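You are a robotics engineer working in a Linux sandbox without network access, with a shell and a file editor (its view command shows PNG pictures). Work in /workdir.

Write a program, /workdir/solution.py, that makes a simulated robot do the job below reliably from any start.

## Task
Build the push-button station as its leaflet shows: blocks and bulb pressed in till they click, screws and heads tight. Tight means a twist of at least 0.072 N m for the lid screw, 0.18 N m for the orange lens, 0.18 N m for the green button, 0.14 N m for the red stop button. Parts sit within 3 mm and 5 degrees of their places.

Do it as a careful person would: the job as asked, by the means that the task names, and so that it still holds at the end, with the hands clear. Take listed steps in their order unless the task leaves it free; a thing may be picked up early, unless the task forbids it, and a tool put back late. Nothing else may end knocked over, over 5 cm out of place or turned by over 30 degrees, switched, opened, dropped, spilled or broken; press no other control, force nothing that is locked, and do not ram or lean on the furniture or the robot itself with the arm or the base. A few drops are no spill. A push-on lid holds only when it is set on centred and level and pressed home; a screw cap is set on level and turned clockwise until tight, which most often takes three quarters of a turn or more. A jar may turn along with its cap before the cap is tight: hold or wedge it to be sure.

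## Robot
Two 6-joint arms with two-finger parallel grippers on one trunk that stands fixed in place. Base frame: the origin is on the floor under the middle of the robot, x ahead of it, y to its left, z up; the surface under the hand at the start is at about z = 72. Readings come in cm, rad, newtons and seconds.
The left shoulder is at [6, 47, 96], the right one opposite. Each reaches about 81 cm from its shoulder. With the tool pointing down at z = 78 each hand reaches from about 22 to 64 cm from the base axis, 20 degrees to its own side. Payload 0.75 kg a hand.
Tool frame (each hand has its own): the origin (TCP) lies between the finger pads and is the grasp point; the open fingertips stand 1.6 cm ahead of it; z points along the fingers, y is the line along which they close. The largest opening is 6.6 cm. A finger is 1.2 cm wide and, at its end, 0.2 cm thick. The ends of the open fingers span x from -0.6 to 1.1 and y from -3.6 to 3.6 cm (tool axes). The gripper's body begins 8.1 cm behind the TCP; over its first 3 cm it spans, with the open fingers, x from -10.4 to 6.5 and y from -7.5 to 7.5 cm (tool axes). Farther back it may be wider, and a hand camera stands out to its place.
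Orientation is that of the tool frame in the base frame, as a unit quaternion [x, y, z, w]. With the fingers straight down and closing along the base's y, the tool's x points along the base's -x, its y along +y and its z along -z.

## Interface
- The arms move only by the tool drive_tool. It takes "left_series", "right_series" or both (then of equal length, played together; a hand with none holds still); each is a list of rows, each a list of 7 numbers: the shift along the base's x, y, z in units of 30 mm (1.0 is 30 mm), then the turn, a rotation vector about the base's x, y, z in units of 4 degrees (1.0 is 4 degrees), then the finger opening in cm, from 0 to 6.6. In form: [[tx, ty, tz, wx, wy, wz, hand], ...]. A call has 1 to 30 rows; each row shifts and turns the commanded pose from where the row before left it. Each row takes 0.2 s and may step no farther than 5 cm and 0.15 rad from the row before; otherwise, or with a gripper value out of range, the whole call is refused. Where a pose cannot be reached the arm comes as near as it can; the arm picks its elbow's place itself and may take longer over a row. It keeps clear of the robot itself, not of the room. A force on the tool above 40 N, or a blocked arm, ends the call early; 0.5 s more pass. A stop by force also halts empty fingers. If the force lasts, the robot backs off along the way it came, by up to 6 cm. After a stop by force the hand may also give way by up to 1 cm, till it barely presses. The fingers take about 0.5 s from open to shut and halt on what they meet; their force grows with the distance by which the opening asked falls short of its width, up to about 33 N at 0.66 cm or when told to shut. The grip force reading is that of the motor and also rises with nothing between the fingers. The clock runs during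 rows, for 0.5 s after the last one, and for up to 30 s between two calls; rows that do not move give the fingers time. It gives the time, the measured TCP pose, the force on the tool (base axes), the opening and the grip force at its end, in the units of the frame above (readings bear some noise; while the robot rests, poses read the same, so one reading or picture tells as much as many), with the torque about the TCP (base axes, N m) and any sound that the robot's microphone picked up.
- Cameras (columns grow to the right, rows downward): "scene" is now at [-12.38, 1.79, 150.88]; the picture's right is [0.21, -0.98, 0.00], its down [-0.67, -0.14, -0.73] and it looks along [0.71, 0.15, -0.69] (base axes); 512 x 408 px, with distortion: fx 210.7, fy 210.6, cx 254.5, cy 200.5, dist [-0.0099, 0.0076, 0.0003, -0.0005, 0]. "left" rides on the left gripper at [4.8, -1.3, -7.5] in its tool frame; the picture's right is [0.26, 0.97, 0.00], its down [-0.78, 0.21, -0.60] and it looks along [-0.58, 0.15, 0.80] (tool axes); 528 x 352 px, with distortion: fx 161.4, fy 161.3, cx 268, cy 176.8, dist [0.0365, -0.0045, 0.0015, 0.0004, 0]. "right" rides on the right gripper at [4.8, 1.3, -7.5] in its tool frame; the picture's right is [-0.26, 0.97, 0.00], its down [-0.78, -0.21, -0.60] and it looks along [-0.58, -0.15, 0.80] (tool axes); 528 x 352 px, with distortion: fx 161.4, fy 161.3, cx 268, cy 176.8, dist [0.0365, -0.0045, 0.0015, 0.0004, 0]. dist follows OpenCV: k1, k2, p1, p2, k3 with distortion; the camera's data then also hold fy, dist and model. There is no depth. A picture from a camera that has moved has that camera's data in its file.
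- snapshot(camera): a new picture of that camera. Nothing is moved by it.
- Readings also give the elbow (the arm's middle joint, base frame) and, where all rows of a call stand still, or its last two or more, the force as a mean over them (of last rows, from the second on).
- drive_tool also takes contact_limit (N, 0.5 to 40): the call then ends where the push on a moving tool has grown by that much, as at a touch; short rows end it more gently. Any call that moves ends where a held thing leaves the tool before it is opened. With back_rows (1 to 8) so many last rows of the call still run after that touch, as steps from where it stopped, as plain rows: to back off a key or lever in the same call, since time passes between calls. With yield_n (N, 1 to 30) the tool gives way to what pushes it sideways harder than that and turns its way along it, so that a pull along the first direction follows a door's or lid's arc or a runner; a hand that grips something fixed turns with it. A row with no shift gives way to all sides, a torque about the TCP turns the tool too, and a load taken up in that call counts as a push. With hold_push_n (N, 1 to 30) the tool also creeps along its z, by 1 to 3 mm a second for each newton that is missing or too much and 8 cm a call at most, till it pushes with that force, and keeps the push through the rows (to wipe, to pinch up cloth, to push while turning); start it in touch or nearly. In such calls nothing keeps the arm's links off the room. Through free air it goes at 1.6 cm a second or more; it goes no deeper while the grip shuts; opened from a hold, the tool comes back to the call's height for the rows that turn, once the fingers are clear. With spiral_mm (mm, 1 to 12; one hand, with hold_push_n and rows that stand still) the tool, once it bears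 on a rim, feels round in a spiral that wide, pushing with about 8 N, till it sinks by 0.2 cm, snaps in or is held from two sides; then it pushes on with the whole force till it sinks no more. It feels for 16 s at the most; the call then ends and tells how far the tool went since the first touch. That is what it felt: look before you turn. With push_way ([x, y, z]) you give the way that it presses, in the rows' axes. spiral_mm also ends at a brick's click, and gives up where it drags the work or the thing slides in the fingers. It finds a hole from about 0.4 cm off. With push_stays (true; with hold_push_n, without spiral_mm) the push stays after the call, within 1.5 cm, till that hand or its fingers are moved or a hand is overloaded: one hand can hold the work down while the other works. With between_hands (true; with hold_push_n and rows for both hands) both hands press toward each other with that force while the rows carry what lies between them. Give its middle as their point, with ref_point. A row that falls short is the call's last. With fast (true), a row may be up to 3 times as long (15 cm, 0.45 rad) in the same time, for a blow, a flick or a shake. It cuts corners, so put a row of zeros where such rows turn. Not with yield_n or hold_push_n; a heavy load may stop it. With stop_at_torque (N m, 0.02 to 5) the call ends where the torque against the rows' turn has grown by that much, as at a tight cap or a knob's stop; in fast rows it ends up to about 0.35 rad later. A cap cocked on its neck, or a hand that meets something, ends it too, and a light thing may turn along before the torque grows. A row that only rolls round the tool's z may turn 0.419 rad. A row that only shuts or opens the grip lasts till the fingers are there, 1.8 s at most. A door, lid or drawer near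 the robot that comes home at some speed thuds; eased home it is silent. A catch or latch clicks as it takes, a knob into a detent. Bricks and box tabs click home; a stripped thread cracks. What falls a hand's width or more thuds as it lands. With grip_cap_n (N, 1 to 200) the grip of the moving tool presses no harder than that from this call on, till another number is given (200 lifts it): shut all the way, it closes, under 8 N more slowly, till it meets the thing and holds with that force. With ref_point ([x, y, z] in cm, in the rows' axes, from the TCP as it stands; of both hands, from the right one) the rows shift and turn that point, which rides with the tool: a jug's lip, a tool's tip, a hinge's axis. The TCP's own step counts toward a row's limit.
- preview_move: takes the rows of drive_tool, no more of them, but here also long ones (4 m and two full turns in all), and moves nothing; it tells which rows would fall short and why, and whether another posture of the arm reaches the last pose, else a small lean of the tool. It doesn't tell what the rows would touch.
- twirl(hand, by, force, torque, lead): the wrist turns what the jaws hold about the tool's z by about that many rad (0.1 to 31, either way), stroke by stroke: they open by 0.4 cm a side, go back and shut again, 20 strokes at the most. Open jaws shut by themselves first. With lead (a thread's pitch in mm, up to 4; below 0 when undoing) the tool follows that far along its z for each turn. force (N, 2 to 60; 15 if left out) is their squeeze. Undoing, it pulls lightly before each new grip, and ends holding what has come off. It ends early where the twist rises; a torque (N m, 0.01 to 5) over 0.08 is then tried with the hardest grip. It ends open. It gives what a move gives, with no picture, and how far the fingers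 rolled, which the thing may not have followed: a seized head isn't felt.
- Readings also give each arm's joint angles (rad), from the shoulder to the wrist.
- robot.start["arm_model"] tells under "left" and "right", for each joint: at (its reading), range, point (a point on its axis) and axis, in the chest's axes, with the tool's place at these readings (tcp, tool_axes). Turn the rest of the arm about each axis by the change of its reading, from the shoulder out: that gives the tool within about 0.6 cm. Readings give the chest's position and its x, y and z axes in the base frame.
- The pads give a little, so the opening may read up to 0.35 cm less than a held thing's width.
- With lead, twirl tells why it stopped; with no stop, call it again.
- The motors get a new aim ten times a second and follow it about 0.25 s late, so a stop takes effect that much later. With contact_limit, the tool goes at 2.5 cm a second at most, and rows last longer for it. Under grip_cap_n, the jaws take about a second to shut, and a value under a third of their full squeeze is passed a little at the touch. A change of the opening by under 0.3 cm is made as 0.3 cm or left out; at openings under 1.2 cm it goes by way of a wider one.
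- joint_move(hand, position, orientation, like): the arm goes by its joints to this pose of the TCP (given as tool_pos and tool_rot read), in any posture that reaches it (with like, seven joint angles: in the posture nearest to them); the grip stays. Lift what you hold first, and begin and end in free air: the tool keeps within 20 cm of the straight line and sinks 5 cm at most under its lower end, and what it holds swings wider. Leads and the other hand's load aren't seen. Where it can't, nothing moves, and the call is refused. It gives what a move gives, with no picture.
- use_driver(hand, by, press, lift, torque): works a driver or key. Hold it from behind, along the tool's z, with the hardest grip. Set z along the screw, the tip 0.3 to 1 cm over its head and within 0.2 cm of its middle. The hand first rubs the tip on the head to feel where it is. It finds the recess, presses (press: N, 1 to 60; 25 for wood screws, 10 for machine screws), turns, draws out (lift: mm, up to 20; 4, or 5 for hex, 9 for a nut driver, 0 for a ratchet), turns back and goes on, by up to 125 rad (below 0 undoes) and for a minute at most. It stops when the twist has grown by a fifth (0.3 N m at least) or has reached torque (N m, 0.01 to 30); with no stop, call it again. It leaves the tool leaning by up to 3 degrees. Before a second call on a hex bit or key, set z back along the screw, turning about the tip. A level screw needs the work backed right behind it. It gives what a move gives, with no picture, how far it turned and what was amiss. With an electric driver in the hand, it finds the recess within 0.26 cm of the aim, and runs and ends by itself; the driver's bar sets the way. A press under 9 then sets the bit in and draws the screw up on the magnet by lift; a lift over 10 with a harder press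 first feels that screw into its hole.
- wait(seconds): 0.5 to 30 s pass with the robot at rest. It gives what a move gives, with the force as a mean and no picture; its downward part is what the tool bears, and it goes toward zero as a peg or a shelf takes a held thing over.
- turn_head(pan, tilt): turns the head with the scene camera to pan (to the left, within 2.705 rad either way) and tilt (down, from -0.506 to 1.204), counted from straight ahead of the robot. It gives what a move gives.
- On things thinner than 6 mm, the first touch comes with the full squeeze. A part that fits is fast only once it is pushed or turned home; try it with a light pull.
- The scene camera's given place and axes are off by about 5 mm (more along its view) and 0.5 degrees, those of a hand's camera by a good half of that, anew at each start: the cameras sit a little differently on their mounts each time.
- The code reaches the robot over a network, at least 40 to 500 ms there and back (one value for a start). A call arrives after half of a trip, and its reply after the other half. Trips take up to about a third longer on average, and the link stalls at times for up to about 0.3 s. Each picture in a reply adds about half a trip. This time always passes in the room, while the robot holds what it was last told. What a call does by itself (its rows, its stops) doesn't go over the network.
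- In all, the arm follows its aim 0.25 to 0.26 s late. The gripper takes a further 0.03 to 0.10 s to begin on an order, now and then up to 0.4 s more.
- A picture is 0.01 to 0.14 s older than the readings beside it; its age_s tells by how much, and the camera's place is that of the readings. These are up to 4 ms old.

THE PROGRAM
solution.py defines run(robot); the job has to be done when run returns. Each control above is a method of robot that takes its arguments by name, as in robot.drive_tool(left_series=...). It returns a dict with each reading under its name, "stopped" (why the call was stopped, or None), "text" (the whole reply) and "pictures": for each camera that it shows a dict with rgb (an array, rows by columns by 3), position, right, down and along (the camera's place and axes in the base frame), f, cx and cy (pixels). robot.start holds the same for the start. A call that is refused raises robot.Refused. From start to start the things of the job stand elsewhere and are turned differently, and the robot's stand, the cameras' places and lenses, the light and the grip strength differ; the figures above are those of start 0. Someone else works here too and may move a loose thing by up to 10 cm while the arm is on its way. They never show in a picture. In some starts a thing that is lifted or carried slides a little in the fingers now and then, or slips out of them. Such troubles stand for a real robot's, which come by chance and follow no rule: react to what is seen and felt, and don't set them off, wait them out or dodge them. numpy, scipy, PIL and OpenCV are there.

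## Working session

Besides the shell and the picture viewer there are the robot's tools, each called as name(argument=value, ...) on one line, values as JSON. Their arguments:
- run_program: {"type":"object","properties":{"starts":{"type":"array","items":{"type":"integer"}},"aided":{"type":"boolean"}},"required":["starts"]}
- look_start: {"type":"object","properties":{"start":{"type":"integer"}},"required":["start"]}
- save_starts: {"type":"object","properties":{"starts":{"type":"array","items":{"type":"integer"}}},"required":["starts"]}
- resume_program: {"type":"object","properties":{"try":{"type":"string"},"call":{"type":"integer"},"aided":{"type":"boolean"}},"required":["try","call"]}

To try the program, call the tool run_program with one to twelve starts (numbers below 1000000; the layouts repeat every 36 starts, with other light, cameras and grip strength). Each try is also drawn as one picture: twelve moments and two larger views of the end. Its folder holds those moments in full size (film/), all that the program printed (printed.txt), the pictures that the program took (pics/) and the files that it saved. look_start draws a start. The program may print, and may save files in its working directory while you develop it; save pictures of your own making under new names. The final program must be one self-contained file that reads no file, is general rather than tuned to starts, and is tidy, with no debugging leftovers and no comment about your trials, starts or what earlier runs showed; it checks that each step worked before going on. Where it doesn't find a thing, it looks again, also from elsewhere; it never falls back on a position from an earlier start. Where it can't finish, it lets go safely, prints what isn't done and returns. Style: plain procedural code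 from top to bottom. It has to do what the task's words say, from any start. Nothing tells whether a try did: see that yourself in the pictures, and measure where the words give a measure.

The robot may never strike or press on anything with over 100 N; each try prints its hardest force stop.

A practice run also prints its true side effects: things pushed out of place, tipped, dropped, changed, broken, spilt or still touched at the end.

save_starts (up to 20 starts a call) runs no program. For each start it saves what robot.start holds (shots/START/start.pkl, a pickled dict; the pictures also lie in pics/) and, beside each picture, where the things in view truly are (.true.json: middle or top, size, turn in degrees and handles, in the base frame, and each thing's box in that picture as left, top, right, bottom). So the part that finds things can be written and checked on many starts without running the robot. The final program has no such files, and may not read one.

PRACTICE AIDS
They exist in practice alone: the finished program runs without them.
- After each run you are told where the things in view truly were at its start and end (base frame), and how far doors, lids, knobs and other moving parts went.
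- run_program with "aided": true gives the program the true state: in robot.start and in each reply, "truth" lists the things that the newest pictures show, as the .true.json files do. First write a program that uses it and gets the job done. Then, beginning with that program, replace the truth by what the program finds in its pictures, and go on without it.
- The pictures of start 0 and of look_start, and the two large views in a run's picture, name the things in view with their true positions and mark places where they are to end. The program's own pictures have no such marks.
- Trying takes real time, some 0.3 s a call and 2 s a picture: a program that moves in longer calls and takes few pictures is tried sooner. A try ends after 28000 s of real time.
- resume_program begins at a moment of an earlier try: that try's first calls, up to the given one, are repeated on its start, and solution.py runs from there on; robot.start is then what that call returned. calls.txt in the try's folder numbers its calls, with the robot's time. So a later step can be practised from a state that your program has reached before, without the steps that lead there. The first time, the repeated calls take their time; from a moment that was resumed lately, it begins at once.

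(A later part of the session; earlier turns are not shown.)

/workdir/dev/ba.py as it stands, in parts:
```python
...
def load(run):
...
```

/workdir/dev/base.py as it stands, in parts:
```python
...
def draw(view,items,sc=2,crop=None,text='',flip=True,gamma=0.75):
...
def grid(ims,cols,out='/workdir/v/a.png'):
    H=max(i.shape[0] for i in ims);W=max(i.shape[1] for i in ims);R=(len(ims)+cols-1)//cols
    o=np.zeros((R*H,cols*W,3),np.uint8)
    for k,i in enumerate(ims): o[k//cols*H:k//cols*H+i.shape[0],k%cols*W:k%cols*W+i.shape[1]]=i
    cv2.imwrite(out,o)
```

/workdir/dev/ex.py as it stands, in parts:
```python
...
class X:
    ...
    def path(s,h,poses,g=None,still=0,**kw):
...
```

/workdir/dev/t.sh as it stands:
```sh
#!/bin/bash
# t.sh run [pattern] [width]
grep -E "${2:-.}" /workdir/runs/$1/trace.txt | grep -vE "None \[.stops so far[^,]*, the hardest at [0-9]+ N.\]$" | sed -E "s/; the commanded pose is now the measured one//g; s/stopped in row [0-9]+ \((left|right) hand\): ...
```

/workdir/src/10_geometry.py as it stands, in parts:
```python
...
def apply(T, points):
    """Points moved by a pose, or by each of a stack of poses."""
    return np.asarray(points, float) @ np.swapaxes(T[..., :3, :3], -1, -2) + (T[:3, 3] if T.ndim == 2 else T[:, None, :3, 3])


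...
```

```bash
cd /workdir; for s in 28 24 19 5; do echo == $s; dev/t.sh 040_start$s "." 150 | awk '/CHECKPOINT tighten the green/,0' | grep "gripped\|turned" | sed 's/turned //; s/gripped //' | paste - - | cut -c1-170; done; cat dev/h1.py | head -20
```

```text
== 28
[1312 2497s] [.046 .075 .01] [-.02 -.26 6.54] 2.86	[1314 2502s] green button .144 3.135 -.07 [-1. .8 1.1] 2.86 [(80.6, -74.0)]
[1326 2522s] [.03 .012 .007] [.56 -.26 5.96] 2.85	[1328 2525s] green button .225 inf .01 [2.2 -.9 .6] 2.85 [(80.6, 194.0)]
[1340 2547s] [-.052 .004 -.028] [-1. 1.22 1.98] 2.86	[1342 2551s] green button .225 1.562 -.28 [-1.1 -.6 -.8] 2.86 [(80.6, 107.0)]
[1353 2572s] [.063 -.003 .023] [.07 -.45 7.35] 2.86	[1355 2573s] green button .144 .052 -.37 [-.4 . -1.] 2.87 [(80.5, 100.0)]
[1366 2591s] [-.008 .01 .06] [1.27 -.82 5.83] 2.87	[1368 2592s] green button .225 .11 -.31 [-.9 .1 -.9] 2.86 [(80.5, 101.0)]
[1429 2708s] [-.021 -.002 .097] [.8 .22 5.32] 2.82	[1431 2714s] orange lens .144 inf .07 [-1.2 -1.5 7.7] 2.82 [(81.0, -35.0)]
[1442 2738s] [.018 .001 -.001] [.19 -.19 3.8] 2.86	[1444 2747s] orange lens .144 inf .08 [.6 1. 7.7] 2.86 [(80.9, 4.0)]
[1454 2770s] [-.004 .031 -.025] [.79 .55 2.92] 2.87	[1456 2773s] orange lens .144 1.431 -.11 [-2. .4 -.4] 2.82 [(80.8, -67.0)]
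[1469 2794s] [-.076 -.015 -.039] [.62 .56 9.34] 2.76	[1471 2796s] orange lens .225 .159 -.35 [-1. .6 3.4] 2.76 [(80.8, -76.0)]
[1526 2893s] [-.032 .062 .087] [-.39 -.19 5.2] 3.63	[1528 2902s] red stop button .112 inf .08 [-1.6 1.2 .2] 3.62 [(81.1, 3.0)]
[1540 2927s] [.011 .012 .07] [.38 -.98 6.82] 3.65	[1542 2933s] red stop button .112 inf .08 [.6 -.5 -.3] 3.65 [(81.0, 43.0)]
[1554 2960s] [-.055 .021 .17] [.72 -.12 1.97] 3.65	[1556 2962s] red stop button .112 1.27 -.26 [1.1 .1 -2.6] 3.65 [(81.0, -30.0)]
[1567 2979s] [.025 -.004 .055] [.07 . 5.35] 3.62	[1569 2980s] red stop button .175 .06 -.28 [-.4 -.9 1.7] 3.62 [(81.0, -33.0)]
== 24
[1257 2307s] [.033 .003 -.032] [.57 .52 3.12] 2.87	[1259 2313s] green button .144 inf .09 [.1 .3 -.8] 2.87 [(80.6, 35.0)]
[1271 2338s] [-.011 .021 .072] [.37 .32 4.65] 2.9	[1273 2347s] green button .144 inf .06 [-1.1 -1.5 4.8] 2.9 [(80.4, 75.0)]
[1284 2370s] [.064 .022 .096] [.43 .6 6.15] 2.86	[1286 2374s] green button .144 1.424 -.24 [-1.2 .1 -.2] 2.86 [(80.4, -3.0)]
[1297 2389s] [-.009 -.005 .043] [-.23 .66 4.72] 2.86	[1299 2390s] green button .225 .051 -.39 [.1 .3 .2] 2.86 [(80.4, -9.0)]
[1377 2530s] [-.083 .021 -.047] [-.01 -.76 8.42] 2.86	[1379 2536s] orange lens .144 inf .06 [-.6 -1. 4.5] 2.86 [(81.0, -48.0)]
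[1390 2559s] [.019 .009 .072] [.42 .15 3.12] 2.86	[1392 2566s] orange lens .144 inf .06 [-.1 -.1 2.2] 2.86 [(80.9, -7.0)]
[1404 2590s] [.042 .03 .101] [.15 -.44 3.86] 2.81	[1406 2593s] orange lens .144 1.452 -.36 [-.5 -.7 -.3] 2.82 [(80.8, 267.0)]
[1418 2611s] [.064 -.016 .137] [.59 .78 1.26] 2.81	[1420 2612s] orange lens .225 .026 -.29 [-.1 1.5 2.7] 2.82 [(80.8, 267.0)]
[1486 2745s] [-.027 .039 .002] [-.42 .1 9.47] 3.64	[1488 2754s] red stop button .112 inf .05 [-1.4 1.2 .5] 3.62 [(81.1, -72.0)]
[1499 2776s] [.022 .014 .11] [-.6 .45 3.82] 3.61	[1501 2785s] red stop button .112 inf .04 [-1.1 1.7 -.9] 3.61 [(81.0, -33.0)]
[1512 2808s] [-.033 .029 .06] [.61 .21 2.53] 3.62	[1514 2811s] red stop button .112 1.088 -.18 [1.7 2.1 .1] 3.62 [(81.0, 266.0)]
[1527 2832s] [.037 .051 .15] [.32 .49 1.58] 3.62	[1529 2834s] red stop button .175 .182 -.26 [1.4 .4 -3.] 3.62 [(81.0, 255.0)]
== 19
[1268 2290s] [-.054 . .246] [.12 .84 3.12] 2.89	[1270 2299s] green button .144 inf .02 [-3. -2.7 4.8] 2.89 [(80.6, 66.0)]
[1282 2324s] [-.123 .028 .061] [.21 .95 2.89] 2.89	[1284 2334s] green button .144 inf .06 [-2.7 -1.8 5.9] 2.89 [(80.4, 104.0)]
[1296 2358s] [-.135 .03 .176] [.66 -.77 5.71] 2.85	[1298 2361s] green button .144 1.376 -.32 [-.5 .3 -1.7] 2.85 [(80.4, 26.0)]
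[1311 2381s] [.006 -.035 .161] [.32 1.12 5.44] 2.89	[1313 2382s] green button .225 .035 -.35 [-.1 1.3 .4] 2.89 [(80.4, 25.0)]
[1371 2484s] [.063 .04 .053] [.3 .44 5.25] 2.85	[1373 2490s] orange lens .144 inf .07 [.2 -.3 3.4] 2.85 [(81.0, 200.0)]
[1386 2517s] [-.08 .034 .003] [.17 -.84 5.66] 2.81	[1388 2523s] orange lens .144 inf .06 [-1. -2.7 3.3] 2.81 [(80.9, 237.0)]
[1398 2545s] [-.028 .04 .044] [.42 .4 1.55] 2.89	[1400 2548s] orange lens .144 1.419 -.14 [-1.5 -.7 1.] 2.85 [(80.8, 165.0)]
[1414 2569s] [-.021 .009 .03] [1. .21 5.33] 2.81	[1416 2571s] orange lens .225 .233 -.31 [-.7 -.1 -2.4] 2.81 [(80.8, 158.0)]
[1474 2668s] [.045 .06 -.023] [.95 .18 8.] 3.61	[1476 2677s] red stop button .112 inf .05 [.6 -1.3 .] 3.61 [(81.1, 165.0)]
[1486 2698s] [.055 -.011 .041] [.65 -.63 6.78] 3.61	[1488 2707s] red stop button .112 inf .07 [1.7 .1 .2] 3.61 [(81.0, 205.0)]
[1499 2730s] [.02 .06 .072] [.21 -.26 1.37] 3.65	[1501 2733s] red stop button .112 1.18 -.21 [2.1 1.7 -.8] 3.65 [(81.0, 138.0)]
[1512 2748s] [-.016 -.019 -.001] [1.7 .32 3.7] 3.61	[1514 2750s] red stop button .175 .152 -.28 [.4 .3 .8] 3.61 [(81.0, 129.0)]
== 5
[1378 2398s] [-.079 .014 -.013] [. .2 3.55] 2.87	[1380 2408s] green button .144 inf .07 [-2.3 -.1 .3] 2.86 [(80.6, 78.0)]
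[1391 2429s] [-.049 .021 .057] [-.09 .25 3.48] 2.87	[1393 2437s] green button .144 inf .04 [-3.1 -.1 .1] 2.87 [(80.4, 116.0)]
[1405 2461s] [.018 .001 .052] [.83 1.79 4.93] 2.89	[1407 2464s] green button .144 1.426 -.26 [-.6 -.1 -.5] 2.89 [(80.4, 35.0)]
[1419 2480s] [-.026 .019 .083] [.67 .24 4.61] 2.88	[1421 2481s] green button .225 .046 -.29 [-1.7 -.4 -2.6] 2.88 [(80.4, 35.0)]
[1484 2599s] [-.103 .001 .189] [-1.04 -.52 4.08] 2.88	[1486 2608s] orange lens .144 inf .04 [-4.9 -3.3 5.1] 2.88 [(81.0, 248.0)]
[1497 2630s] [.063 .032 .023] [.36 .22 5.85] 2.86	[1499 2638s] orange lens .144 inf .06 [.4 .5 1.9] 2.84 [(80.9, -76.0)]
[1511 2662s] [.125 .07 -.035] [.27 .17 3.74] 2.81	[1513 2665s] orange lens .144 1.344 -.4 [.8 .3 .] 2.81 [(80.8, 205.0)]
[1525 2682s] [.063 .033 .108] [-.53 -.95 1.97] 2.86	[1527 2683s] orange lens .225 .031 -.29 [.2 . -.4] 2.86 [(80.8, 203.0)]
[1587 2784s] [-.077 .029 -.017] [.04 .6 2.89] 3.64	[1589 2792s] red stop button .112 inf .03 [-1.7 -1.5 8.5] 3.62 [(81.1, -5.0)]
[1600 2814s] [-.051 .025 .108] [-.41 -.39 6.25] 3.65	[1602 2824s] red stop button .112 inf .05 [-2.2 -1.3 4.4] 3.65 [(81.0, 34.0)]
[1613 2846s] [-.069 .014 .005] [-.27 -.95 4.37] 3.62	[1615 2848s] red stop button .112 1.086 -.19 [.8 .7 -.3] 3.62 [(81.0, -28.0)]
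[1628 2868s] [.043 .004 .018] [-.22 -.36 4.12] 3.64	[1630 2869s] red stop button .175 .18 -.27 [-.6 .2 3.9] 3.64 [(81.0, -38.0)]
from base import *
def ld(run,n,tag):
    v,T=pickle.load(open(f'/workdir/runs/{run}/dbg/{n:04d}_{tag}.pkl','rb')); v['tone']=light_of(v['rgb']); return v,T
if __name__=='__main__':
    v0,T0=ld('017_start1',108,'hand'); H=inverse(v0['tool'])@T0; print('pads in part',apply(inverse(H),TIPS))
    v,_=ld('017_start1',111,'hand'); res=[]; t0=time.process_time()
    for x,z,a in product((-.5,0,.5),(-.5,0,.5),(-.4,0,.4)):
        B=shift(TIPS+(x,0,z))@pose(rot_y(a))@shift(-TIPS)@H
        pr=lambda T:difference(inverse(v['tool'])@T@inverse(B)@shift(TIPS),shift(TIPS))/np.r_[.3,.03,.3,.03,.2,.03]
        T,f,l=fit([v],LAMP_BLOCK,v['tool']@B,pr,(8,4,2,2)); res.append((f,l,difference(inverse(v['tool'])@T@inverse(H)@shift(TIPS),shift(TIPS)),T))
    res.sort(key=lambda r:-r[0]); print(time.process_time()-t0)
    for r in res[:10]: print(round(r[0],2),round(r[1]),r[2],apply(inverse(r[3])@v['tool'],TIPS))
    print('gravity in tool',v0['tool'][2,:3],v['tool'][2,:3])
```

```bash
cd /workdir/dev; cat > c2.py <<'EOF'
"crops of logged views about a case-frame point: run lo hi x,y,z half"
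import sys; from base import *
run,lo,hi=sys.argv[1],int(sys.argv[2]),int(sys.argv[3]); p=np.array(eval(sys.argv[4]),float); h=int(sys.argv[5]); ims=[]
for f in sorted(glob.glob(f'/workdir/runs/{run}/dbg/*_station.pkl')):
    n=int(os.path.basename(f)[:4])
    if lo<=n<=hi:
        v,T=pickle.load(open(f,'rb')); ims.append(draw(v,[],sc=max(1,round(180/h)),crop=(apply(T,p),h),text=str(n)))
grid(ims,min(4,len(ims)))
EOF
python c2.py 040_start28 1290 1380 "(-1,0,6.5)" 60
```

```text
(no output)
```

View /workdir/v/a.png

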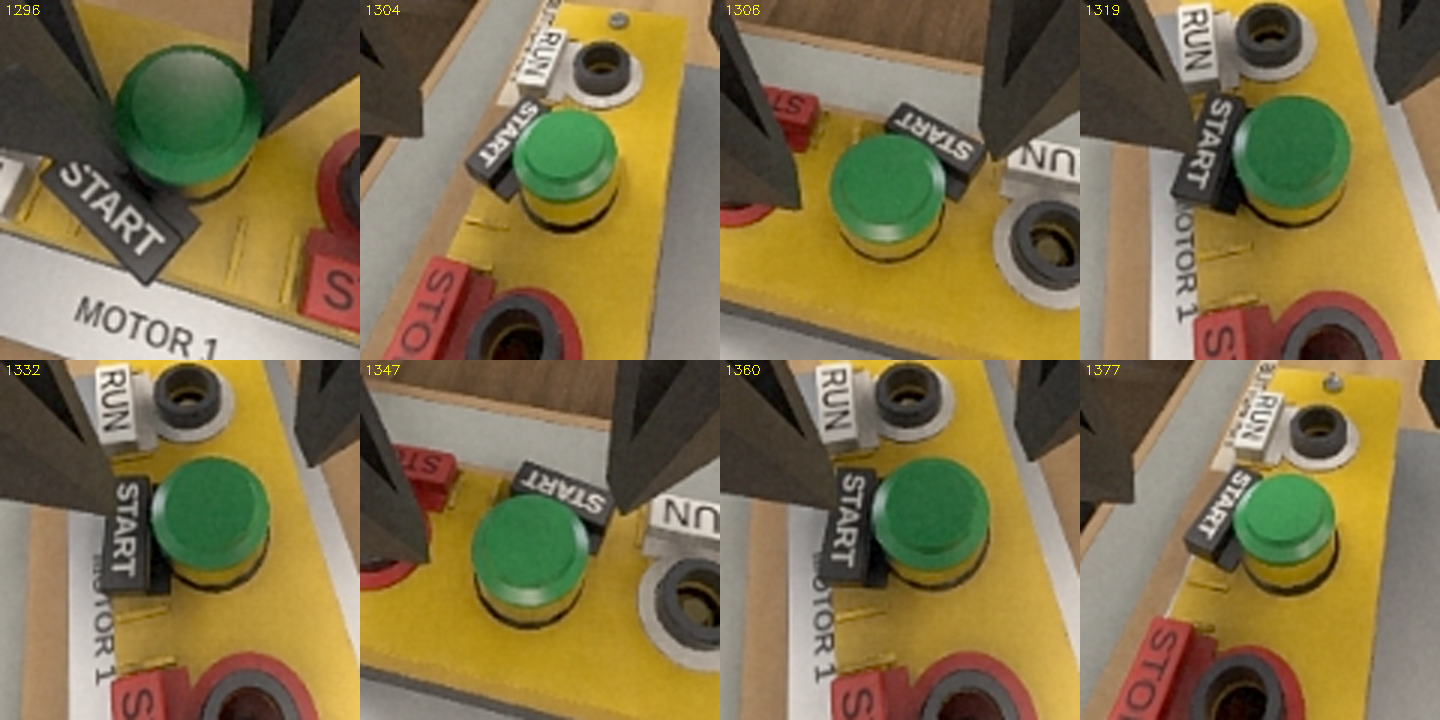

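```bash
cd /workdir/dev; python c2.py 040_start28 1117 1286 "(-1,-1,6.5)" 75; ./t.sh 040_start28 "." 170 | awk '/CHECKPOINT fit the white plate/,/CHECKPOINT fit the green button/' | grep -v "station\|hover"
```

```text
[1117 2144s] CHECKPOINT fit the white plate cpu 57 real 4679
[1124 2164s] inspect white plate .725 [59.771 27.075 73.296]
[1124 2164s] PLAN white plate left False 1.751 3.06 [-.001 .001 -1.] [-. -. -1.]
[1137 2189s] grip 3.02 3.06 [.176 -.008 -.146 -.005 .001 -.013]
[1139 2191s] hand .699 [-.11 -.023 .044 -.003 -.005 -.011] 3.02
[1141 2195s] hand .824 [-.013 .034 .035 .007 -.01 .01] 3.02
[1155 2216s] inspect white plate .734 [38.315 3.481 73.273]
[1155 2216s] PLAN white plate right True .061 3.06 [.12 .121 -.985] [.174 -. -.985]
[1165 2239s] grip 2.99 3.06 [-.06 -.07 -.003 .011 -.007 .]
[1167 2240s] hand .819 [-.038 -.031 .095 .006 -.017 -.009] 2.99
[1169 2243s] hand .729 [-.012 -.012 .003 -.006 .003 -.004] 2.99
[1172 2248s] hand .748 [.015 -.001 -.044 -.006 .009 -.] 2.99
[1175 2256s] aligned white plate 0 [.02 -.006 1.193 .003 -.003 .009]
[1179 2260s] lower .405 [.007 -.049 .575 .002 -.004 .01] [. .4 1.6]
[1182 2262s] hand .665 [.017 -.005 .008 .005 . -.004] 2.99
[1182 2262s] settled white plate [-.015 -.018 .082 -.005 -.002 .016] [-1.1 -1.3 2.3]
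[1190 2275s] check white plate .84 [.008 -.015 .029 .007 -.005 -.009]
[1190 2275s] CHECKPOINT fit the red plate cpu 61 real 4931
[1197 2294s] inspect red plate .736 [56.544 39.923 72.411]
[1197 2294s] PLAN red plate left False 1.765 3.06 [-. .003 -1.] [-. -. -1.]
[1207 2316s] grip 2.99 3.06 [-.042 .054 -.021 -.008 -.023 -.006]
[1209 2318s] hand .701 [-.016 .049 .026 -.015 .019 .011] 2.99
[1211 2322s] hand .785 [.003 -.041 .024 .002 -.027 -.013] 2.99
[1226 2346s] inspect red plate .645 [37.979 3.871 73.283]
[1226 2346s] PLAN red plate right True .069 3.06 [.121 .124 -.985] [.174 . -.985]
[1238 2372s] grip 2.99 3.06 [-.022 .013 -.131 .009 -.01 .003]
[1240 2374s] hand .793 [-.043 -.042 .063 -.003 -.002 -.008] 2.99
[1242 2377s] hand .696 [-.009 -.001 .013 -.005 -.002 .003] 2.99
[1245 2383s] hand .676 [.051 -.007 -.072 .001 .007 -.004] 2.99
[1247 2388s] aligned red plate 0 [.034 -.044 1.278 .002 -.006 .01]
[1250 2391s] lower .359 [.025 -.026 .621 . -.003 .013] [-.1 .4 .2]
[1255 2395s] hand .688 [-.056 .001 .063 .002 -.018 .006] 2.99
[1255 2395s] settled red plate [.101 .009 .202 .001 -.025 .006] [-3.9 -3.5 15.9]
[1263 2409s] check red plate .771 [. -.031 .016 -.007 .01 .005]
[1263 2409s] CHECKPOINT fit the green button cpu 64 real 5288
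```

View /workdir/v/a.png

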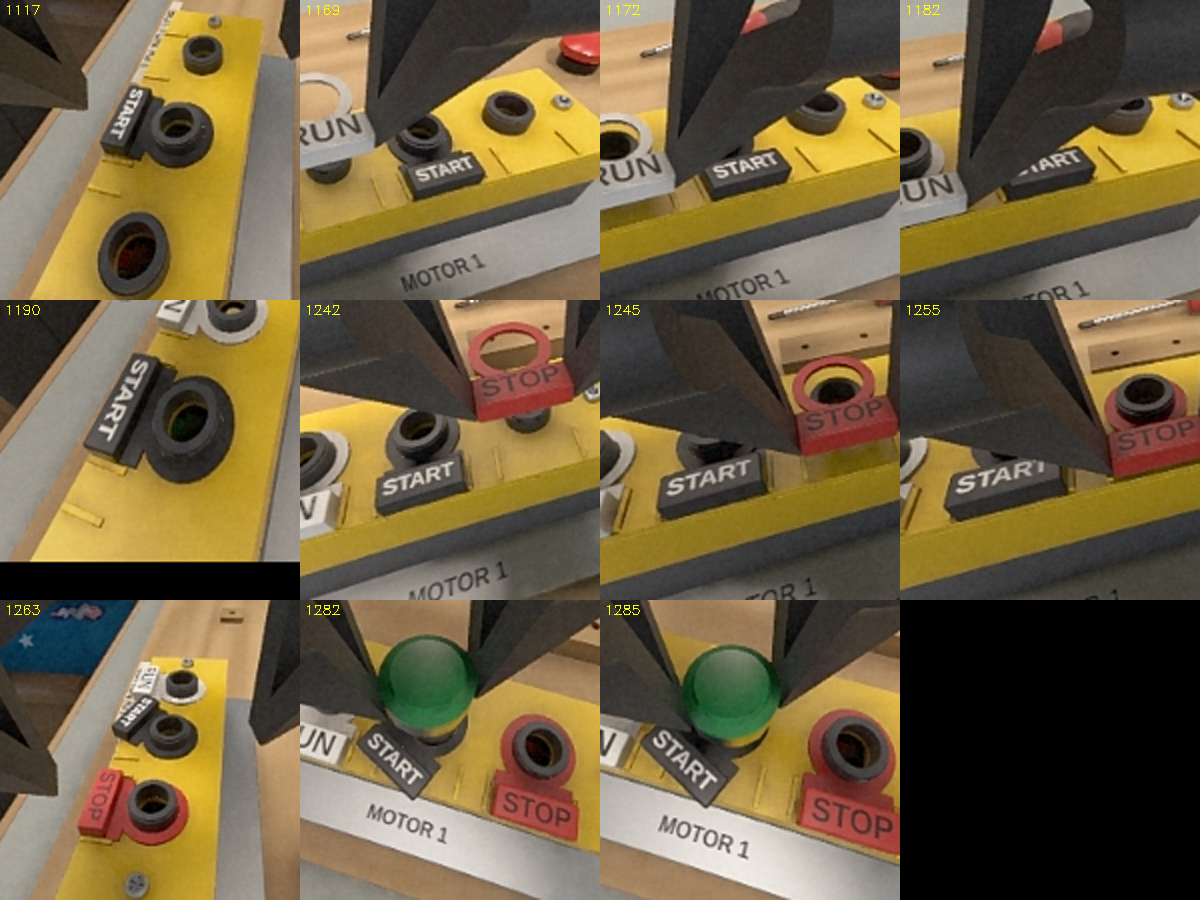

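```bash
cd /workdir/dev; cat > m2.py <<'EOF'
"montage: run:lo:hi[:tags] ..."
import sys,glob,cv2,numpy as np
from base import grid
fs=[]
for a in sys.argv[1:]:
    run,lo,hi,*tags=a.split(':'); tags=tags[0].split(',') if tags else None
    fs+=[f for f in sorted(glob.glob(f'/workdir/runs/{run}/dbg/*.png')) if int(lo)<=int(f.split('/')[-1][:4])<=int(hi) and (not tags or f.split('_')[-1][:-4] in tags)]
grid([cv2.resize(cv2.imread(f),(300,300),interpolation=cv2.INTER_AREA) for f in fs[:25]],min(len(fs),5))
EOF
python m2.py 040_start2:72:93 040_start26:72:141 040_start5:72:82; ./t.sh 040_start5 . 150 | head -46 | grep -v station; for s in 28 19; do ./t.sh 040_start$s . 150 | grep -B6 -A4 SETB; done
```

```text
[0 0s] CHECKPOINT fit the white lamp block cpu 0 real 0
[66 122s] survey .813
[72 138s] inspect white lamp block .691 [39.81 -20.246 73.798]
[72 138s] PLAN white lamp block right False 3.13 1.78 [-.315 .125 -.941] [-. .342 -.94]
[74 144s] hover .952 [-.007 -.001 -.058 .005 .004 -.001]
[80 153s] grip 2.77 1.78 [-.034 -.064 -.047 .003 -.006 .002]
[81 154s] SETBACK the white lamp block was not gripped
[83 156s] hand .899 [.206 -.496 .076 -.04 -.013 .097] 2.77
[100 180s] inspect white lamp block .769 [44.26 -33.992 73.599]
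[100 180s] PLAN white lamp block right True 2.307 1.78 [-.585 -.264 -.767] [-. .766 -.643]
[102 186s] hover .818 [.029 .019 -.049 -. .001 -.001]
[109 196s] grip 1.78 1.78 [-.102 .042 -.046 -.001 -.001 -.003]
[111 197s] hand .416 [.477 -.126 .474 .109 .181 -.149] 1.78
[113 203s] hand .766 [.118 .038 -.052 .032 -.193 -.064] 1.78
[115 205s] hand .776 [.03 .027 -.082 -.006 -.015 -.008] 1.76
[117 208s] hand .75 [-.007 -.01 .026 .004 -.001 .003] 1.76
[122 219s] aligned white lamp block 0 [.049 -.047 .706 .004 -.005 .007]
[125 222s] lower -.003 [.135 .098 .433 .015 -.004 .004] [-4.3 -2.7 5.9]
[128 224s] hand .738 [.009 .002 .034 -.012 .047 .024] 1.75
[131 229s] hand .836 [-.001 -.017 .013 .001 -.005 .003] 1.74
[141 252s] aligned white lamp block 1 [.036 -.048 .447 -.001 -.001 .003]
[143 253s] lower .105 [.119 .05 .325 .005 -.005 .001] [-4.7 -1.9 2.1]
[144 271s] ['the right tool went since the first touch: [.11, -.41, .11]']
[144 271s] felt [.278 -.223 .217 .032 -.022 .008] [-1.03 -.39 4.69]
[148 274s] hand .793 [.025 -.036 -.038 -.072 -.129 .09] 1.68
[148 274s] settled white lamp block [-.049 .127 .245 .16 .093 -.021] [3.2 4. 2.1]
[149 275s] press 8 [49.855 -.18 74.241] [2.9 4.9 7.2]
[150 276s] press 12 [49.862 -.182 74.242] [5.4 5.4 10.5]
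[151 277s] press 16 [49.866 -.164 74.244] [8.2 8.3 13.3]
[152 278s] press 20 [49.874 -.15 74.23] [5. 6.6 16.1]
[153 279s] press 24 [49.885 -.155 74.223] [7.6 7.9 19.9]
[154 280s] press 28 [49.893 -.154 74.221] [6.7 6.4 26.7]
[155 281s] press 32 [49.884 -.152 74.218] [5. 5.8 29.5]
[156 282s] press 36 [49.571 -.189 73.905] [2.5 4. 31.7]
[157 283s] SETBACK the white lamp block did not click
[159 285s] hand .745 [-.084 .023 -.108 .05 -.094 -.06] 1.74
[232 416s] survey .806
[238 432s] inspect white lamp block .647 [44.184 -34.009 74.518]
[238 432s] PLAN white lamp block right True .905 1.78 [-.138 -.478 -.868] [-.004 .5 -.866]
[240 435s] hover .916 [.035 -.009 -.04 -.007 . -.01]
[247 444s] grip 1.74 1.78 [-.018 -.048 .054 -.006 -.004 -.003]
[219 417s] hand .731 [-.1 .007 .059 .007 -.003 -.006] 3.69
[221 423s] hand .767 [.004 .004 .007 -.002 .005 .003] 3.69
[234 448s] inspect red switch block .71 [49. 47.072 72.838]
[234 448s] PLAN red switch block left True 1.577 1.78 [-.559 -.318 -.766] [. -.766 -.643]
[236 453s] hover .68 [.033 .021 -.066 .005 -.003 .001]
[241 460s] grip .0 1.78 [-.117 .046 -.031 -. -.003 .007]
[242 461s] SETBACK the red switch block was not gripped
[305 590s] survey .788
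[311 606s] inspect red switch block .636 [40.846 48.653 72.867]
[311 606s] PLAN red switch block left True 1.887 1.78 [.368 .53 -.764] [.001 -.766 -.643]
[313 612s] hover .719 [-.037 .009 -.039 -.002 -.003 -.005]
[256 452s] hand .668 [-.048 -.003 .014 .001 -.024 .008] 3.72
[258 458s] hand .692 [.2 .006 .119 -.004 .007 -.012] 3.72
[272 484s] inspect red switch block .602 [33.852 8.835 74.865]
[272 484s] PLAN red switch block right True .179 1.78 [.174 .295 -.94] [.001 .342 -.94]
[275 496s] hover .805 [.011 .009 -.012 .006 -.011 -.011]
[283 508s] grip 3.69 1.78 [.059 .082 -.097 .019 -.007 .004]
[284 510s] SETBACK the red switch block was not gripped
[286 511s] hand .786 [-.134 -.02 .123 .001 .016 .003] 3.69
[304 544s] inspect red switch block .59 [33.943 9.09 74.75]
[304 544s] PLAN red switch block right True .187 1.78 [.166 .298 -.94] [.001 .342 -.94]
[307 556s] hover .771 [.027 .016 -.013 .007 -.012 -.012]
```

View /workdir/v/a.png

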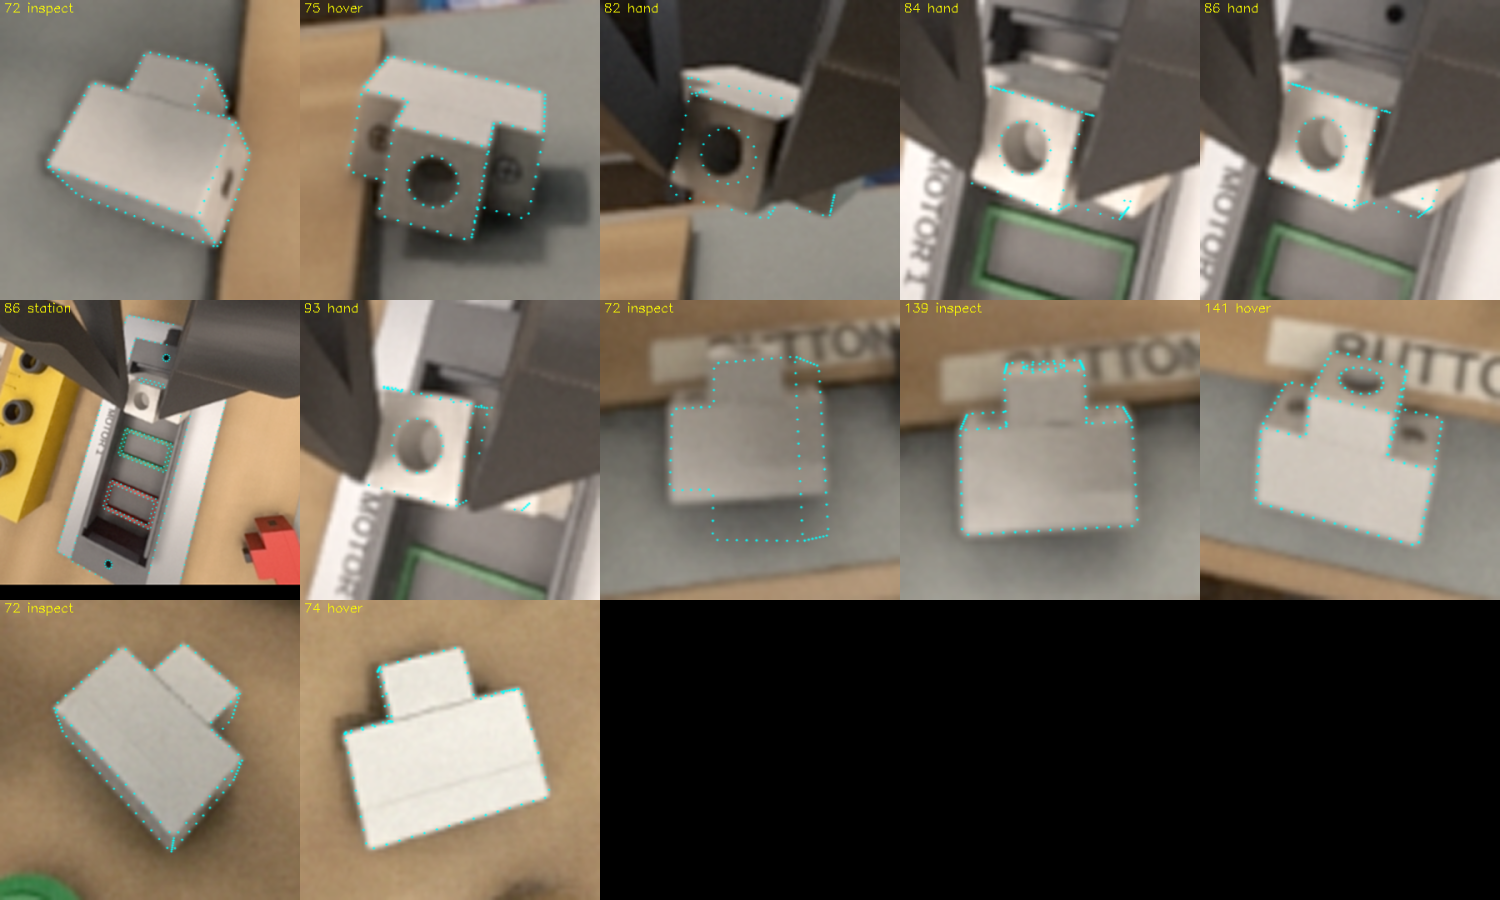

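```bash
cd /workdir; for f in $(grep -l "left the tool" runs/*/trace.txt); do r=$(basename $(dirname $f)); echo == $r; dev/t.sh $r "PLAN|grip |hand|left the tool|INJ" 120 | grep -v SETB | grep -B3 "left the tool" | head -12; done 2>/dev/null | head -90
```

```text
== 024_start7
[193 362s] the held thing left the tool [' the held thing left the tool']
--
[341 606s] hand .713 .713 [-.014 -.003 .013 -.001 -.005 -.007] 2.87
[349 628s] it sank and bears again, or is held from two sides ['the right tool went since the first touch: [-.18, -.64, 
[416 750s] the torque grew by the amount asked [' the torque grew by the amount asked']
[433 779s] the held thing left the tool [' the held thing left the tool']
[450 809s] the held thing left the tool [' the held thing left the tool']
[469 839s] the held thing left the tool [' the held thing left the tool']
[488 865s] the held thing left the tool [' the held thing left the tool']
== 035_start22
[582 1020s] drivergrip 1.041 .867
[591 1038s] grip 3.25 3.27 [.092 -.008 -.05 .004 -.008 .001]
[593 1040s] hand .576 [-.041 -.071 .133 .005 .013 .009] 3.25
[594 1043s] the held thing left the tool [' the held thing left the tool']
== 036_start21
[480 905s] hand .371 [-.023 -.022 -.063 .017 -.006 .002] .78
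[495 934s] hand .27 [-.143 -.005 -.057 .007 -.03 .003] .75
[497 937s] hand .208 [.155 -.044 .04 -.006 .019 -.005] .75
[504 949s] the held thing left the tool [' the held thing left the tool']
== 036_start31
[72 142s] PLAN lid right True .058 2.18 [-.031 .172 -.985] [-.001 .174 -.985]
[81 160s] grip 2.09 2.18 [-.008 -.098 .034 .008 -.007 .004]
[83 161s] hand .771 [-.039 -.017 -.015 -.008 -.003 .003] 2.09
[84 163s] the held thing left the tool [' the held thing left the tool']
--
[1643 2945s] hand .588 [.088 -.025 .07 -.018 -.003 .029] 3.13
[1665 2986s] hand .531 [.029 -.04 .008 -.027 .028 -.016] 3.13
[1682 3014s] the torque grew by the amount asked [' the torque grew by the amount asked']
[1693 3027s] the held thing left the tool [' the held thing left the tool']
== 040_start26
[139 269s] PLAN white lamp block left True .762 1.78 [-.526 .034 -.85] [-.002 -.5 -.866]
[148 284s] grip 1.74 1.78 [.009 -.026 -.235 .002 -.001 -.002]
[149 286s] the held thing left the tool [' the held thing left the tool']
== 040_start5
[784 1351s] hand .898 [-.044 .023 .038 -.049 .035 .001] .78
[786 1354s] hand .648 [.067 .005 -.051 -.012 -.047 -.001] .78
[788 1356s] hand .895 [.02 -.01 -.016 .002 .007 .] .78
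[959 1711s] the held thing left the tool [' the held thing left the tool']
```

```bash
cd /workdir; cat src/60_finding.py
```

```text
# ---------------------------------------------------------------- finding loose parts
# A colour is log(red / green), log(blue / green) and log(brightness), each taken against the board's wood
# in the same light; then the spread of these three.

COLOURS = {"wood": (0, 0, -0.05, 0.04, 0.06, 0.35), "mat": (-0.24, 0.3, -0.06, 0.05, 0.06, 0.13),
           "white": (-0.2, 0.31, 0.35, 0.05, 0.06, 0.2), "black": (-0.19, 0.3, -0.95, 0.07, 0.09, 0.3),
           "red": (0.85, 0.22, -0.8, 0.22, 0.1, 0.5), "green": (-0.9, -0.18, 0.1, 0.2, 0.15, 0.5),
           "orange": (0.36, -0.5, -0.2, 0.08, 0.3, 0.5), "yellow": (0, -0.85, 0.1, 0.05, 0.3, 0.5),
           "cream": (-0.13, -0.05, 0.15, 0.035, 0.06, 0.3)}
CONFUSED = [{"steel", "white"}, {"steel", "black"}, {"cream", "white"}, {"cream", "yellow"}, {"orange", "red"}]
PATCH, OUTLINE = 72, 44
POSSIBLE, LIKELY, SURE = 0.18, 0.28, 0.42


def on_bench(cell, points):
    local = apply(inverse(cell["poses"]["board"]), points)
    return (local[..., 0] > -19) & (local[..., 0] < 30) & (np.abs(local[..., 1] - 2) < 53)


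def tints(cell, view):
    """For each colour, how likely each pixel of a view is to show it (0 to 255)."""
    if "tints" in view:
        return view["tints"]
    red, green, blue = np.log(cv2.GaussianBlur(view["rgb"].astype(np.float32), (0, 0), 0.6) + 10).transpose(2, 0, 1)
    features = np.array([red - green, blue - green, green])
    coarse = features[:, 2::4, 2::4].copy()
    ground = on_level(view, np.indices(coarse.shape[1:]).reshape(2, -1).T[:, ::-1] * 4 + 2, BOARD_TOP)
    local = np.abs(apply(inverse(cell["poses"]["board"]), ground)).reshape(*coarse.shape[1:], 3)
    on_board = (local < (16.2, 36.7, 1)).all(-1)
    covered, on_case = (hidden(view["camera"][:3, 3], ground, solids, 0).reshape(on_board.shape)
                        for solids in (view["solids"] + solids_about(cell, [*PARTS, "case"]), solids_of(cell, "case")))
    bare = on_bench(cell, ground).reshape(on_board.shape) & ~covered & ~on_case
    coarse[:2, ~on_board] -= np.float32(COLOURS["mat"][:2])[:, None]
    cast = np.median(coarse[:2, bare | (bare.sum() < 100)], axis=1)[:, None, None]
    weight = np.float32(bare & (np.abs(coarse[:2] - cast).sum(0) < 0.15)) + 1e-4
    for _ in range(2):
        shade = cv2.GaussianBlur(coarse[2] * weight, (0, 0), 4) / cv2.GaussianBlur(weight, (0, 0), 4)
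        weight /= 1 + ((coarse[2] - shade) / 0.12) ** 2
    features[:2] -= cast
    features[2] -= cv2.resize(shade, green.shape[::-1])
    odds = {}
    for colour, numbers in COLOURS.items():
        mean, spread = np.float32(numbers).reshape(2, 3, 1, 1)
        odds[colour] = (1 + (((features - mean) / spread) ** 2).sum(0) / 6) ** -5 / np.sqrt(spread.prod())
    odds["mat"] *= cv2.resize(np.float32(1.01 - on_board), green.shape[::-1])
    total = sum(odds.values())
    odds["steel"] = odds["white"] + odds["black"]
    view["tints"] = {colour: np.uint8(255 * (1.5 * part / total - 0.3).clip(0, 1)) for colour, part in odds.items()}
    view["tints"]["open"] = cv2.resize(cv2.erode(np.uint8(255 * ~covered), None), green.shape[::-1])
    return view["tints"]


def clear_views(views, spot, others, count):
    """The nearest views that have a free sight of a spot."""
    probes = spot + 1.2 * np.array([X, -X, Y, -Y, 0.5 * Z])
    rated = []
    for view in views:
        eye = view["camera"][:3, 3]
        seen = (in_picture(view, *project(view, probes)) & ~hidden(eye, probes, view["solids"] + others)).mean()
        if seen > 0.5:
            rated.append((np.linalg.norm(eye - spot) / seen ** 2, view))
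    return [view for _, view in sorted(rated, key=lambda entry: entry[0])[:count]]


def backdrop(cell, name):
    """The known solids in two lists: those that could be taken for a part by their colour, and the others."""
    own, alike, unlike = PARTS[name]["colour"], list(DECK["solids"]), []
    for other in cell["poses"].keys() - {name}:
        for k, solid in enumerate(solids_of(cell, other)):
            colour = own
            if other in PARTS:
                colour = PARTS[other]["colour"] if PARTS[other]["paint"][k][1] else "steel"
            elif other == "case":
                colour = "black" if k else "white"
            (alike if colour == own or {colour, own} in CONFUSED else unlike).append(solid)
    return alike, unlike


def telling(cell, view, part, points, solids, margin):
    """At which points a part would stand out in a view against its backdrop, and at which against the bare bench."""
    eye = view["camera"][:3, 3]
    ground = eye + (points - eye) * ((BOARD_TOP + 0.02 + margin - eye[2]) / np.minimum(points[:, 2:] - eye[2], -0.1))
    alike, unlike = first_hit(eye, ground, view["solids"] + solids[0], -margin), first_hit(eye, ground, solids[1], -margin)
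    gap = np.linalg.norm(points - eye, axis=1) - unlike * np.linalg.norm(ground - eye, axis=1)
    clear = on_bench(cell, ground) & (alike >= unlike) & ((unlike == 1) | (gap < 0.7 * part["radius"]))
    return clear, clear & (unlike == 1)


def patch_of(cell, view, part, spot, solids):
    """The part's colours in a view, on a square that faces the camera around a spot."""
    eye = view["camera"][:3, 3]
    along = unit(spot - eye)
    right = unit(np.cross(view["camera"][:3, 1], along))
    axes, step = np.array([right, np.cross(along, right), along]), part["radius"] / 17
    points = spot + (np.indices((PATCH, PATCH)).reshape(2, -1).T[:, ::-1] - PATCH / 2) * step @ axes[:2]
    pixels, depth = project(view, points.reshape(PATCH, PATCH, 3))
    known, bare = (mask.reshape(PATCH, PATCH) & in_picture(view, pixels, depth, 1)
                   for mask in telling(cell, view, part, points, solids, 0))
    own, grey = (sample(tints(cell, view)[colour], pixels) * mask / np.float32(255)
                 for colour, mask in ((part["colour"], known), ("steel", bare)))
    layers = np.dstack([np.maximum(own, 0.35 * grey), np.maximum(grey, 0.35 * own), known - own])
    return {"eye": eye, "axes": axes, "spot": spot, "scale": np.linalg.norm(spot - eye) / step, "layers": layers,
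            "coloured": own.sum()}


def in_patch(patch, points):
    local = (points - patch["eye"]) @ patch["axes"].T
    return local[..., :2] / local[..., 2:] * patch["scale"]


def silhouettes(patch, part, poses):
    """For each pose, where a patch would show the part's colour, and where its other materials."""
    drawn = np.zeros((len(poses), OUTLINE, OUTLINE, 2), np.float32)
    placed = [apply(poses, corners) for corners, _ in part["paint"]]
    polygons = [np.int32((0.97 * in_patch(patch, corners) + OUTLINE / 2) * 16) for corners in placed]
    for k, order in enumerate(np.argsort([-corners.mean(1) @ patch["axes"][2] for corners in placed], axis=0).T):
        for j in order:
            cv2.fillConvexPoly(drawn[k], cv2.convexHull(polygons[j][k]), (1, 0) if part["paint"][j][1] else (0, 1), shift=4)
    return drawn


def overlap(patches, part, poses, shifts):
    """How well the part's outline covers its colours (0 to 1), at each pose moved by each shift."""
    common, either = 0, 30
    for patch in patches:
        corners = np.rint(in_patch(patch, patch["spot"] + shifts) + (PATCH - OUTLINE) / 2).clip(0, PATCH - OUTLINE)
        windows = np.array([patch["layers"][y:y + OUTLINE, x:x + OUTLINE] for x, y in corners.astype(int)])
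        drawn = silhouettes(patch, part, poses)
        common += np.tensordot(drawn, windows[..., :2], ((1, 2, 3),) * 2)
        either += np.tensordot(drawn[..., 0] + drawn[..., 1], windows[..., 2], ((1, 2),) * 2) + patch["coloured"]
    return common / either


def upright(up):
    """The least rotation that turns a direction upward."""
    return rot(unit(np.cross(up, Z) + 1e-9 * Y) * acos(np.clip(up[2], -1, 1)))


def resting(part, R, spot, level):
    """The pose of a part that is turned by R, with its middle over a spot and its lowest point at a level."""
    x, y = spot[:2] - (R @ part["middle"])[:2]
    return pose(R, (x, y, level - (part["corners"] @ R[2]).min()))


def turned_up(part, ups):
    """Rotations that bring each of a part's directions upward, in all the turns in which it looks different."""
    return [rot_z(2 * pi * k / 24) @ upright(up) for up in ups for k in range(24 // part["turns"] if abs(up[2]) > 0.999 else 24)]


def ways_to_lie(cell, part, spot):
    """Poses in which a part may lie near a spot: on the board, on the mat or across the step between them."""
    board = cell["poses"]["board"]
    local = apply(inverse(board), spot)[:2]
    beyond = np.abs(local) - (16.5, 37)
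    edge = np.cross(Z, board[:3, beyond.argmax()]) * np.sign(local[beyond.argmax()])
    grounds = [(0, BOARD_TOP)] * int(beyond.max() < 1.5) + [(0, TABLE)] * int(beyond.max() > 0)
    grounds += [(radians(14), TABLE), (radians(28), TABLE)] * int(-1 < beyond.max() < 3)
    return [resting(part, rot(tilt * edge) @ R, spot, level) for tilt, level in grounds for R in turned_up(part, part["rests"])]


def ways_to_lodge(cell, name, spot):
    """Poses in which a part may have lodged on what stands at a spot, if anything does."""
    part, heights = PARTS[name], relief(cell, [name])["fine"]
    if height_at(heights, spot + 0.5 * np.array([X, -X, Y, -Y])).max() < BOARD_TOP + 0.3:
        return []
    ups = unit([up for up in product((-1, 0, 1), repeat=3) if any(up) and (part["turns"] < ROUND or up[0] >= 0 == up[1])])
    poses = np.array([resting(part, R, spot, BOARD_TOP) for R in turned_up(part, ups)])
    poses[:, 2, 3] -= clearance(heights, poses, part["shape"]["edges"][::3, :3])
    return list(poses)


def screw_hole(cell, name, spot):
    """The hole of the screws' holder that lies at a spot, if the part is a screw."""
    holes = apply(cell["poses"]["board"], SCREW_HOLES)
    return next((hole for hole in holes if name in SCREWS and np.linalg.norm((hole - spot)[:2]) < 1), None)


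def in_sight(views, part, T, others):
    """1 if most of a part at T would be seen in one of the views, less if it would be hidden or inside other things."""
    points = apply(T, part["shape"]["edges"][::5, :3])
    return min(1.3 * max(1 - hidden(view["camera"][:3, 3], points, others, 0.2).mean() for view in views), 1)


def recognise(cell, views, name, spot):
    """The pose near a spot that best fits a part, and its score (0 to 1)."""
    part, others, hole = PARTS[name], solids_about(cell, [name]), screw_hole(cell, name, spot)
    views = clear_views(views, spot if hole is None else hole, others, 3)
    if not views:
        return None, 0
    if hole is not None:
        starts = [standing(*hole[:2] + aside, BOARD_TOP) for aside in product((-0.4, 0, 0.4), repeat=2)]
        return best_fit([fit(views, SCREW, T, near_pose(T, (0.2, 0.2, 0.05), 0.5), (5, 3, 2), others) for T in starts])[:2]
    solids, lodged = backdrop(cell, name), ways_to_lodge(cell, name, spot)
    patches = [patch_of(cell, view, part, spot, solids) for view in views]
    poses = ways_to_lie(cell, part, spot) + lodged + [T for other, T in cell["poses"].items() if other == name and lodged]
    shifts = np.array(list(product(range(-7, 8), range(-7, 8), (-4, 0) if lodged else [0]))) * part["radius"] / 10
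    scores = overlap(patches, part, np.array(poses), shifts)
    results, tried = [(None, 0)], []
    for k in np.argsort(-scores.max(1))[:60]:
        T = shift(shifts[scores[k].argmax()]) @ poses[k]
        fresh = all(np.linalg.norm(difference(T, other)[3:]) > 0.4 for other in tried)
        if len(tried) < (10 if lodged else 4) and scores[k].max() > max(0.25, scores.max() - 0.1) and fresh:
            tried.append(T)
            level = (part["rests"] @ T[2, :3]).max() > 0.999
            for height_sd, tilt_sd, belief in [(0.04, 0.3, 1)] * int(level) + [(0.3, 8, 0.88 if level else 0.95)]:
                prior = near_pose(T, (*[0.2 + part["radius"] / 20] * 2, height_sd), (tilt_sd, tilt_sd, 8))
                T, found, _ = fit(views, part["shape"], T, prior, (int(3 + part["radius"]), 4, 2, 2), others)
                covered = overlap(patches, part, T[None], np.zeros((1, 3)))[0, 0]
                belief *= in_sight(views, part, T, others) * (0.85 if name.endswith("plate") and T[2, 2] < 0 else 1)
                results.append((T, belief * covered ** 0.6 * found))
    return best_fit(results)


def likely_spots(cell, views, name, count):
    """The spots of the bench at which the views agree most on a part's colour."""
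    part, solids = PARTS[name], backdrop(cell, name)
    plan = np.stack(np.meshgrid(np.arange(-18.5, 29, 0.5), np.arange(-50, 55, 0.5), [0], indexing="ij"), -1)[:, :, 0]
    points = apply(cell["poses"]["board"], plan)
    heights = relief(cell, ["leaflet", *(PARTS.keys() - cell["fitted"].keys())])["fine"]
    points[..., 2] = cv2.blur(height_at(heights, points), (3, 3)) + part["lying height"]
    votes, weights = 0, 0.3
    for view in views:
        pixels, depth = project(view, points)
        weight = (25 / np.linalg.norm(points - view["camera"][:3, 3], axis=-1).clip(22)) ** 3
        weight *= in_picture(view, pixels, depth) * sample(tints(cell, view)["open"], pixels) / 255
        vote = weight * sample(tints(cell, view)[part["colour"]], pixels) / 255
        vote[vote > 0.01] *= telling(cell, view, part, points[vote > 0.01], solids, 0.25)[0]
        votes, weights = votes + vote, weights + weight
    size = 0.6 * np.ptp(part["corners"][:, :2], axis=0).mean()
    agreement = cv2.GaussianBlur(votes / weights, (0, 0), size) - 1.5 * cv2.GaussianBlur(votes / weights, (0, 0), 2.5 * size)
    spots, high = [], BOARD_TOP + part["lying height"] + 1
    for _ in range(count):
        spots.append(points.reshape(-1, 3)[agreement.argmax()])
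        agreement[np.linalg.norm((points - spots[-1])[..., :2], axis=-1) < max(3, size)] = -1
        if sum(spot[2] > high for spot in spots) == count // 2:
            agreement[points[..., 2] > high] = -1
    return spots


def note_part(cell, views, name, T):
    """Keeps the pose of a part. The lid's ends are alike but for its ribs."""
    if name == "lid":
        T = max((T, T @ pose(rot_z(pi))), key=lambda turned: edges_found(views, join(RIBS, {**LID, "edges": LID["edges"][:0]}), turned))
    cell["poses"][name] = T


def search(cell, views):
    """Looks all over the views for the parts that are still loose. Keeps, as leads, other spots where each might be."""
    loose = [name for name in PARTS if name not in cell["fitted"] and name not in cell["done"]]
    for name in loose:
        cell["poses"].pop(name, None)
    for name in sorted(loose, key=lambda name: (name.endswith("plate"), -PARTS[name]["radius"])):
        taken = [middle_of(cell, other) for other in loose if other in cell["poses"]]
        usual = [apply(cell["poses"]["board"], spot) for spot in USUAL_SPOTS.get(name, [])]
        finds = []
        for spot in usual + likely_spots(cell, views, name, 7):
            if all(np.linalg.norm((spot - other)[:2]) > 1.8 for other in taken) and all(find[1] < SURE for find in finds):
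                finds.append((*recognise(cell, views, name, spot), spot))
        finds.sort(key=lambda find: -find[1])
        if finds and finds[0][1] > POSSIBLE:
            note_part(cell, views, name, finds[0][0])
            finds = [find for find in finds[1:] if find[1] > POSSIBLE]
        cell["leads"][name] = [spot for _, _, spot in finds[:3]]


def middle_of(cell, name):
    return apply(cell["poses"][name], PARTS[name]["middle"])


def nearest_arm(cell, spot):
    return cell["arms"]["left" if spot[1] > 0 else "right"]


def inspect(cell, name, spot):
    """Takes a close look for a part at a spot. Returns its pose, the score and the pictures."""
    arm = nearest_arm(cell, spot)
    views = look_from(cell, arm, close_poses(cell, arm, spot, [name]))
    T, score = recognise(cell, views, name, spot)
    debug("inspect", cell, views[1], PARTS[name]["shape"], shift(spot) if T is None else T, name, score, spot, dump=views)
    return T, score, views


def locate(cell, name):
    """Measures where a loose part lies. If it is not where it was, the whole bench is searched anew."""
    for enough in (LIKELY, POSSIBLE):
        if enough == POSSIBLE:
            search(cell, survey(cell))
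        best = (None, 0, [])
        for spot in ([middle_of(cell, name)] if name in cell["poses"] else []) + cell["leads"].pop(name, []):
            if best[1] < SURE:
                best = best_fit([best, inspect(cell, name, spot)])
        if best[1] > enough:
            return note_part(cell, best[2], name, best[0])
    raise Setback(f"the {name} was not found")
```

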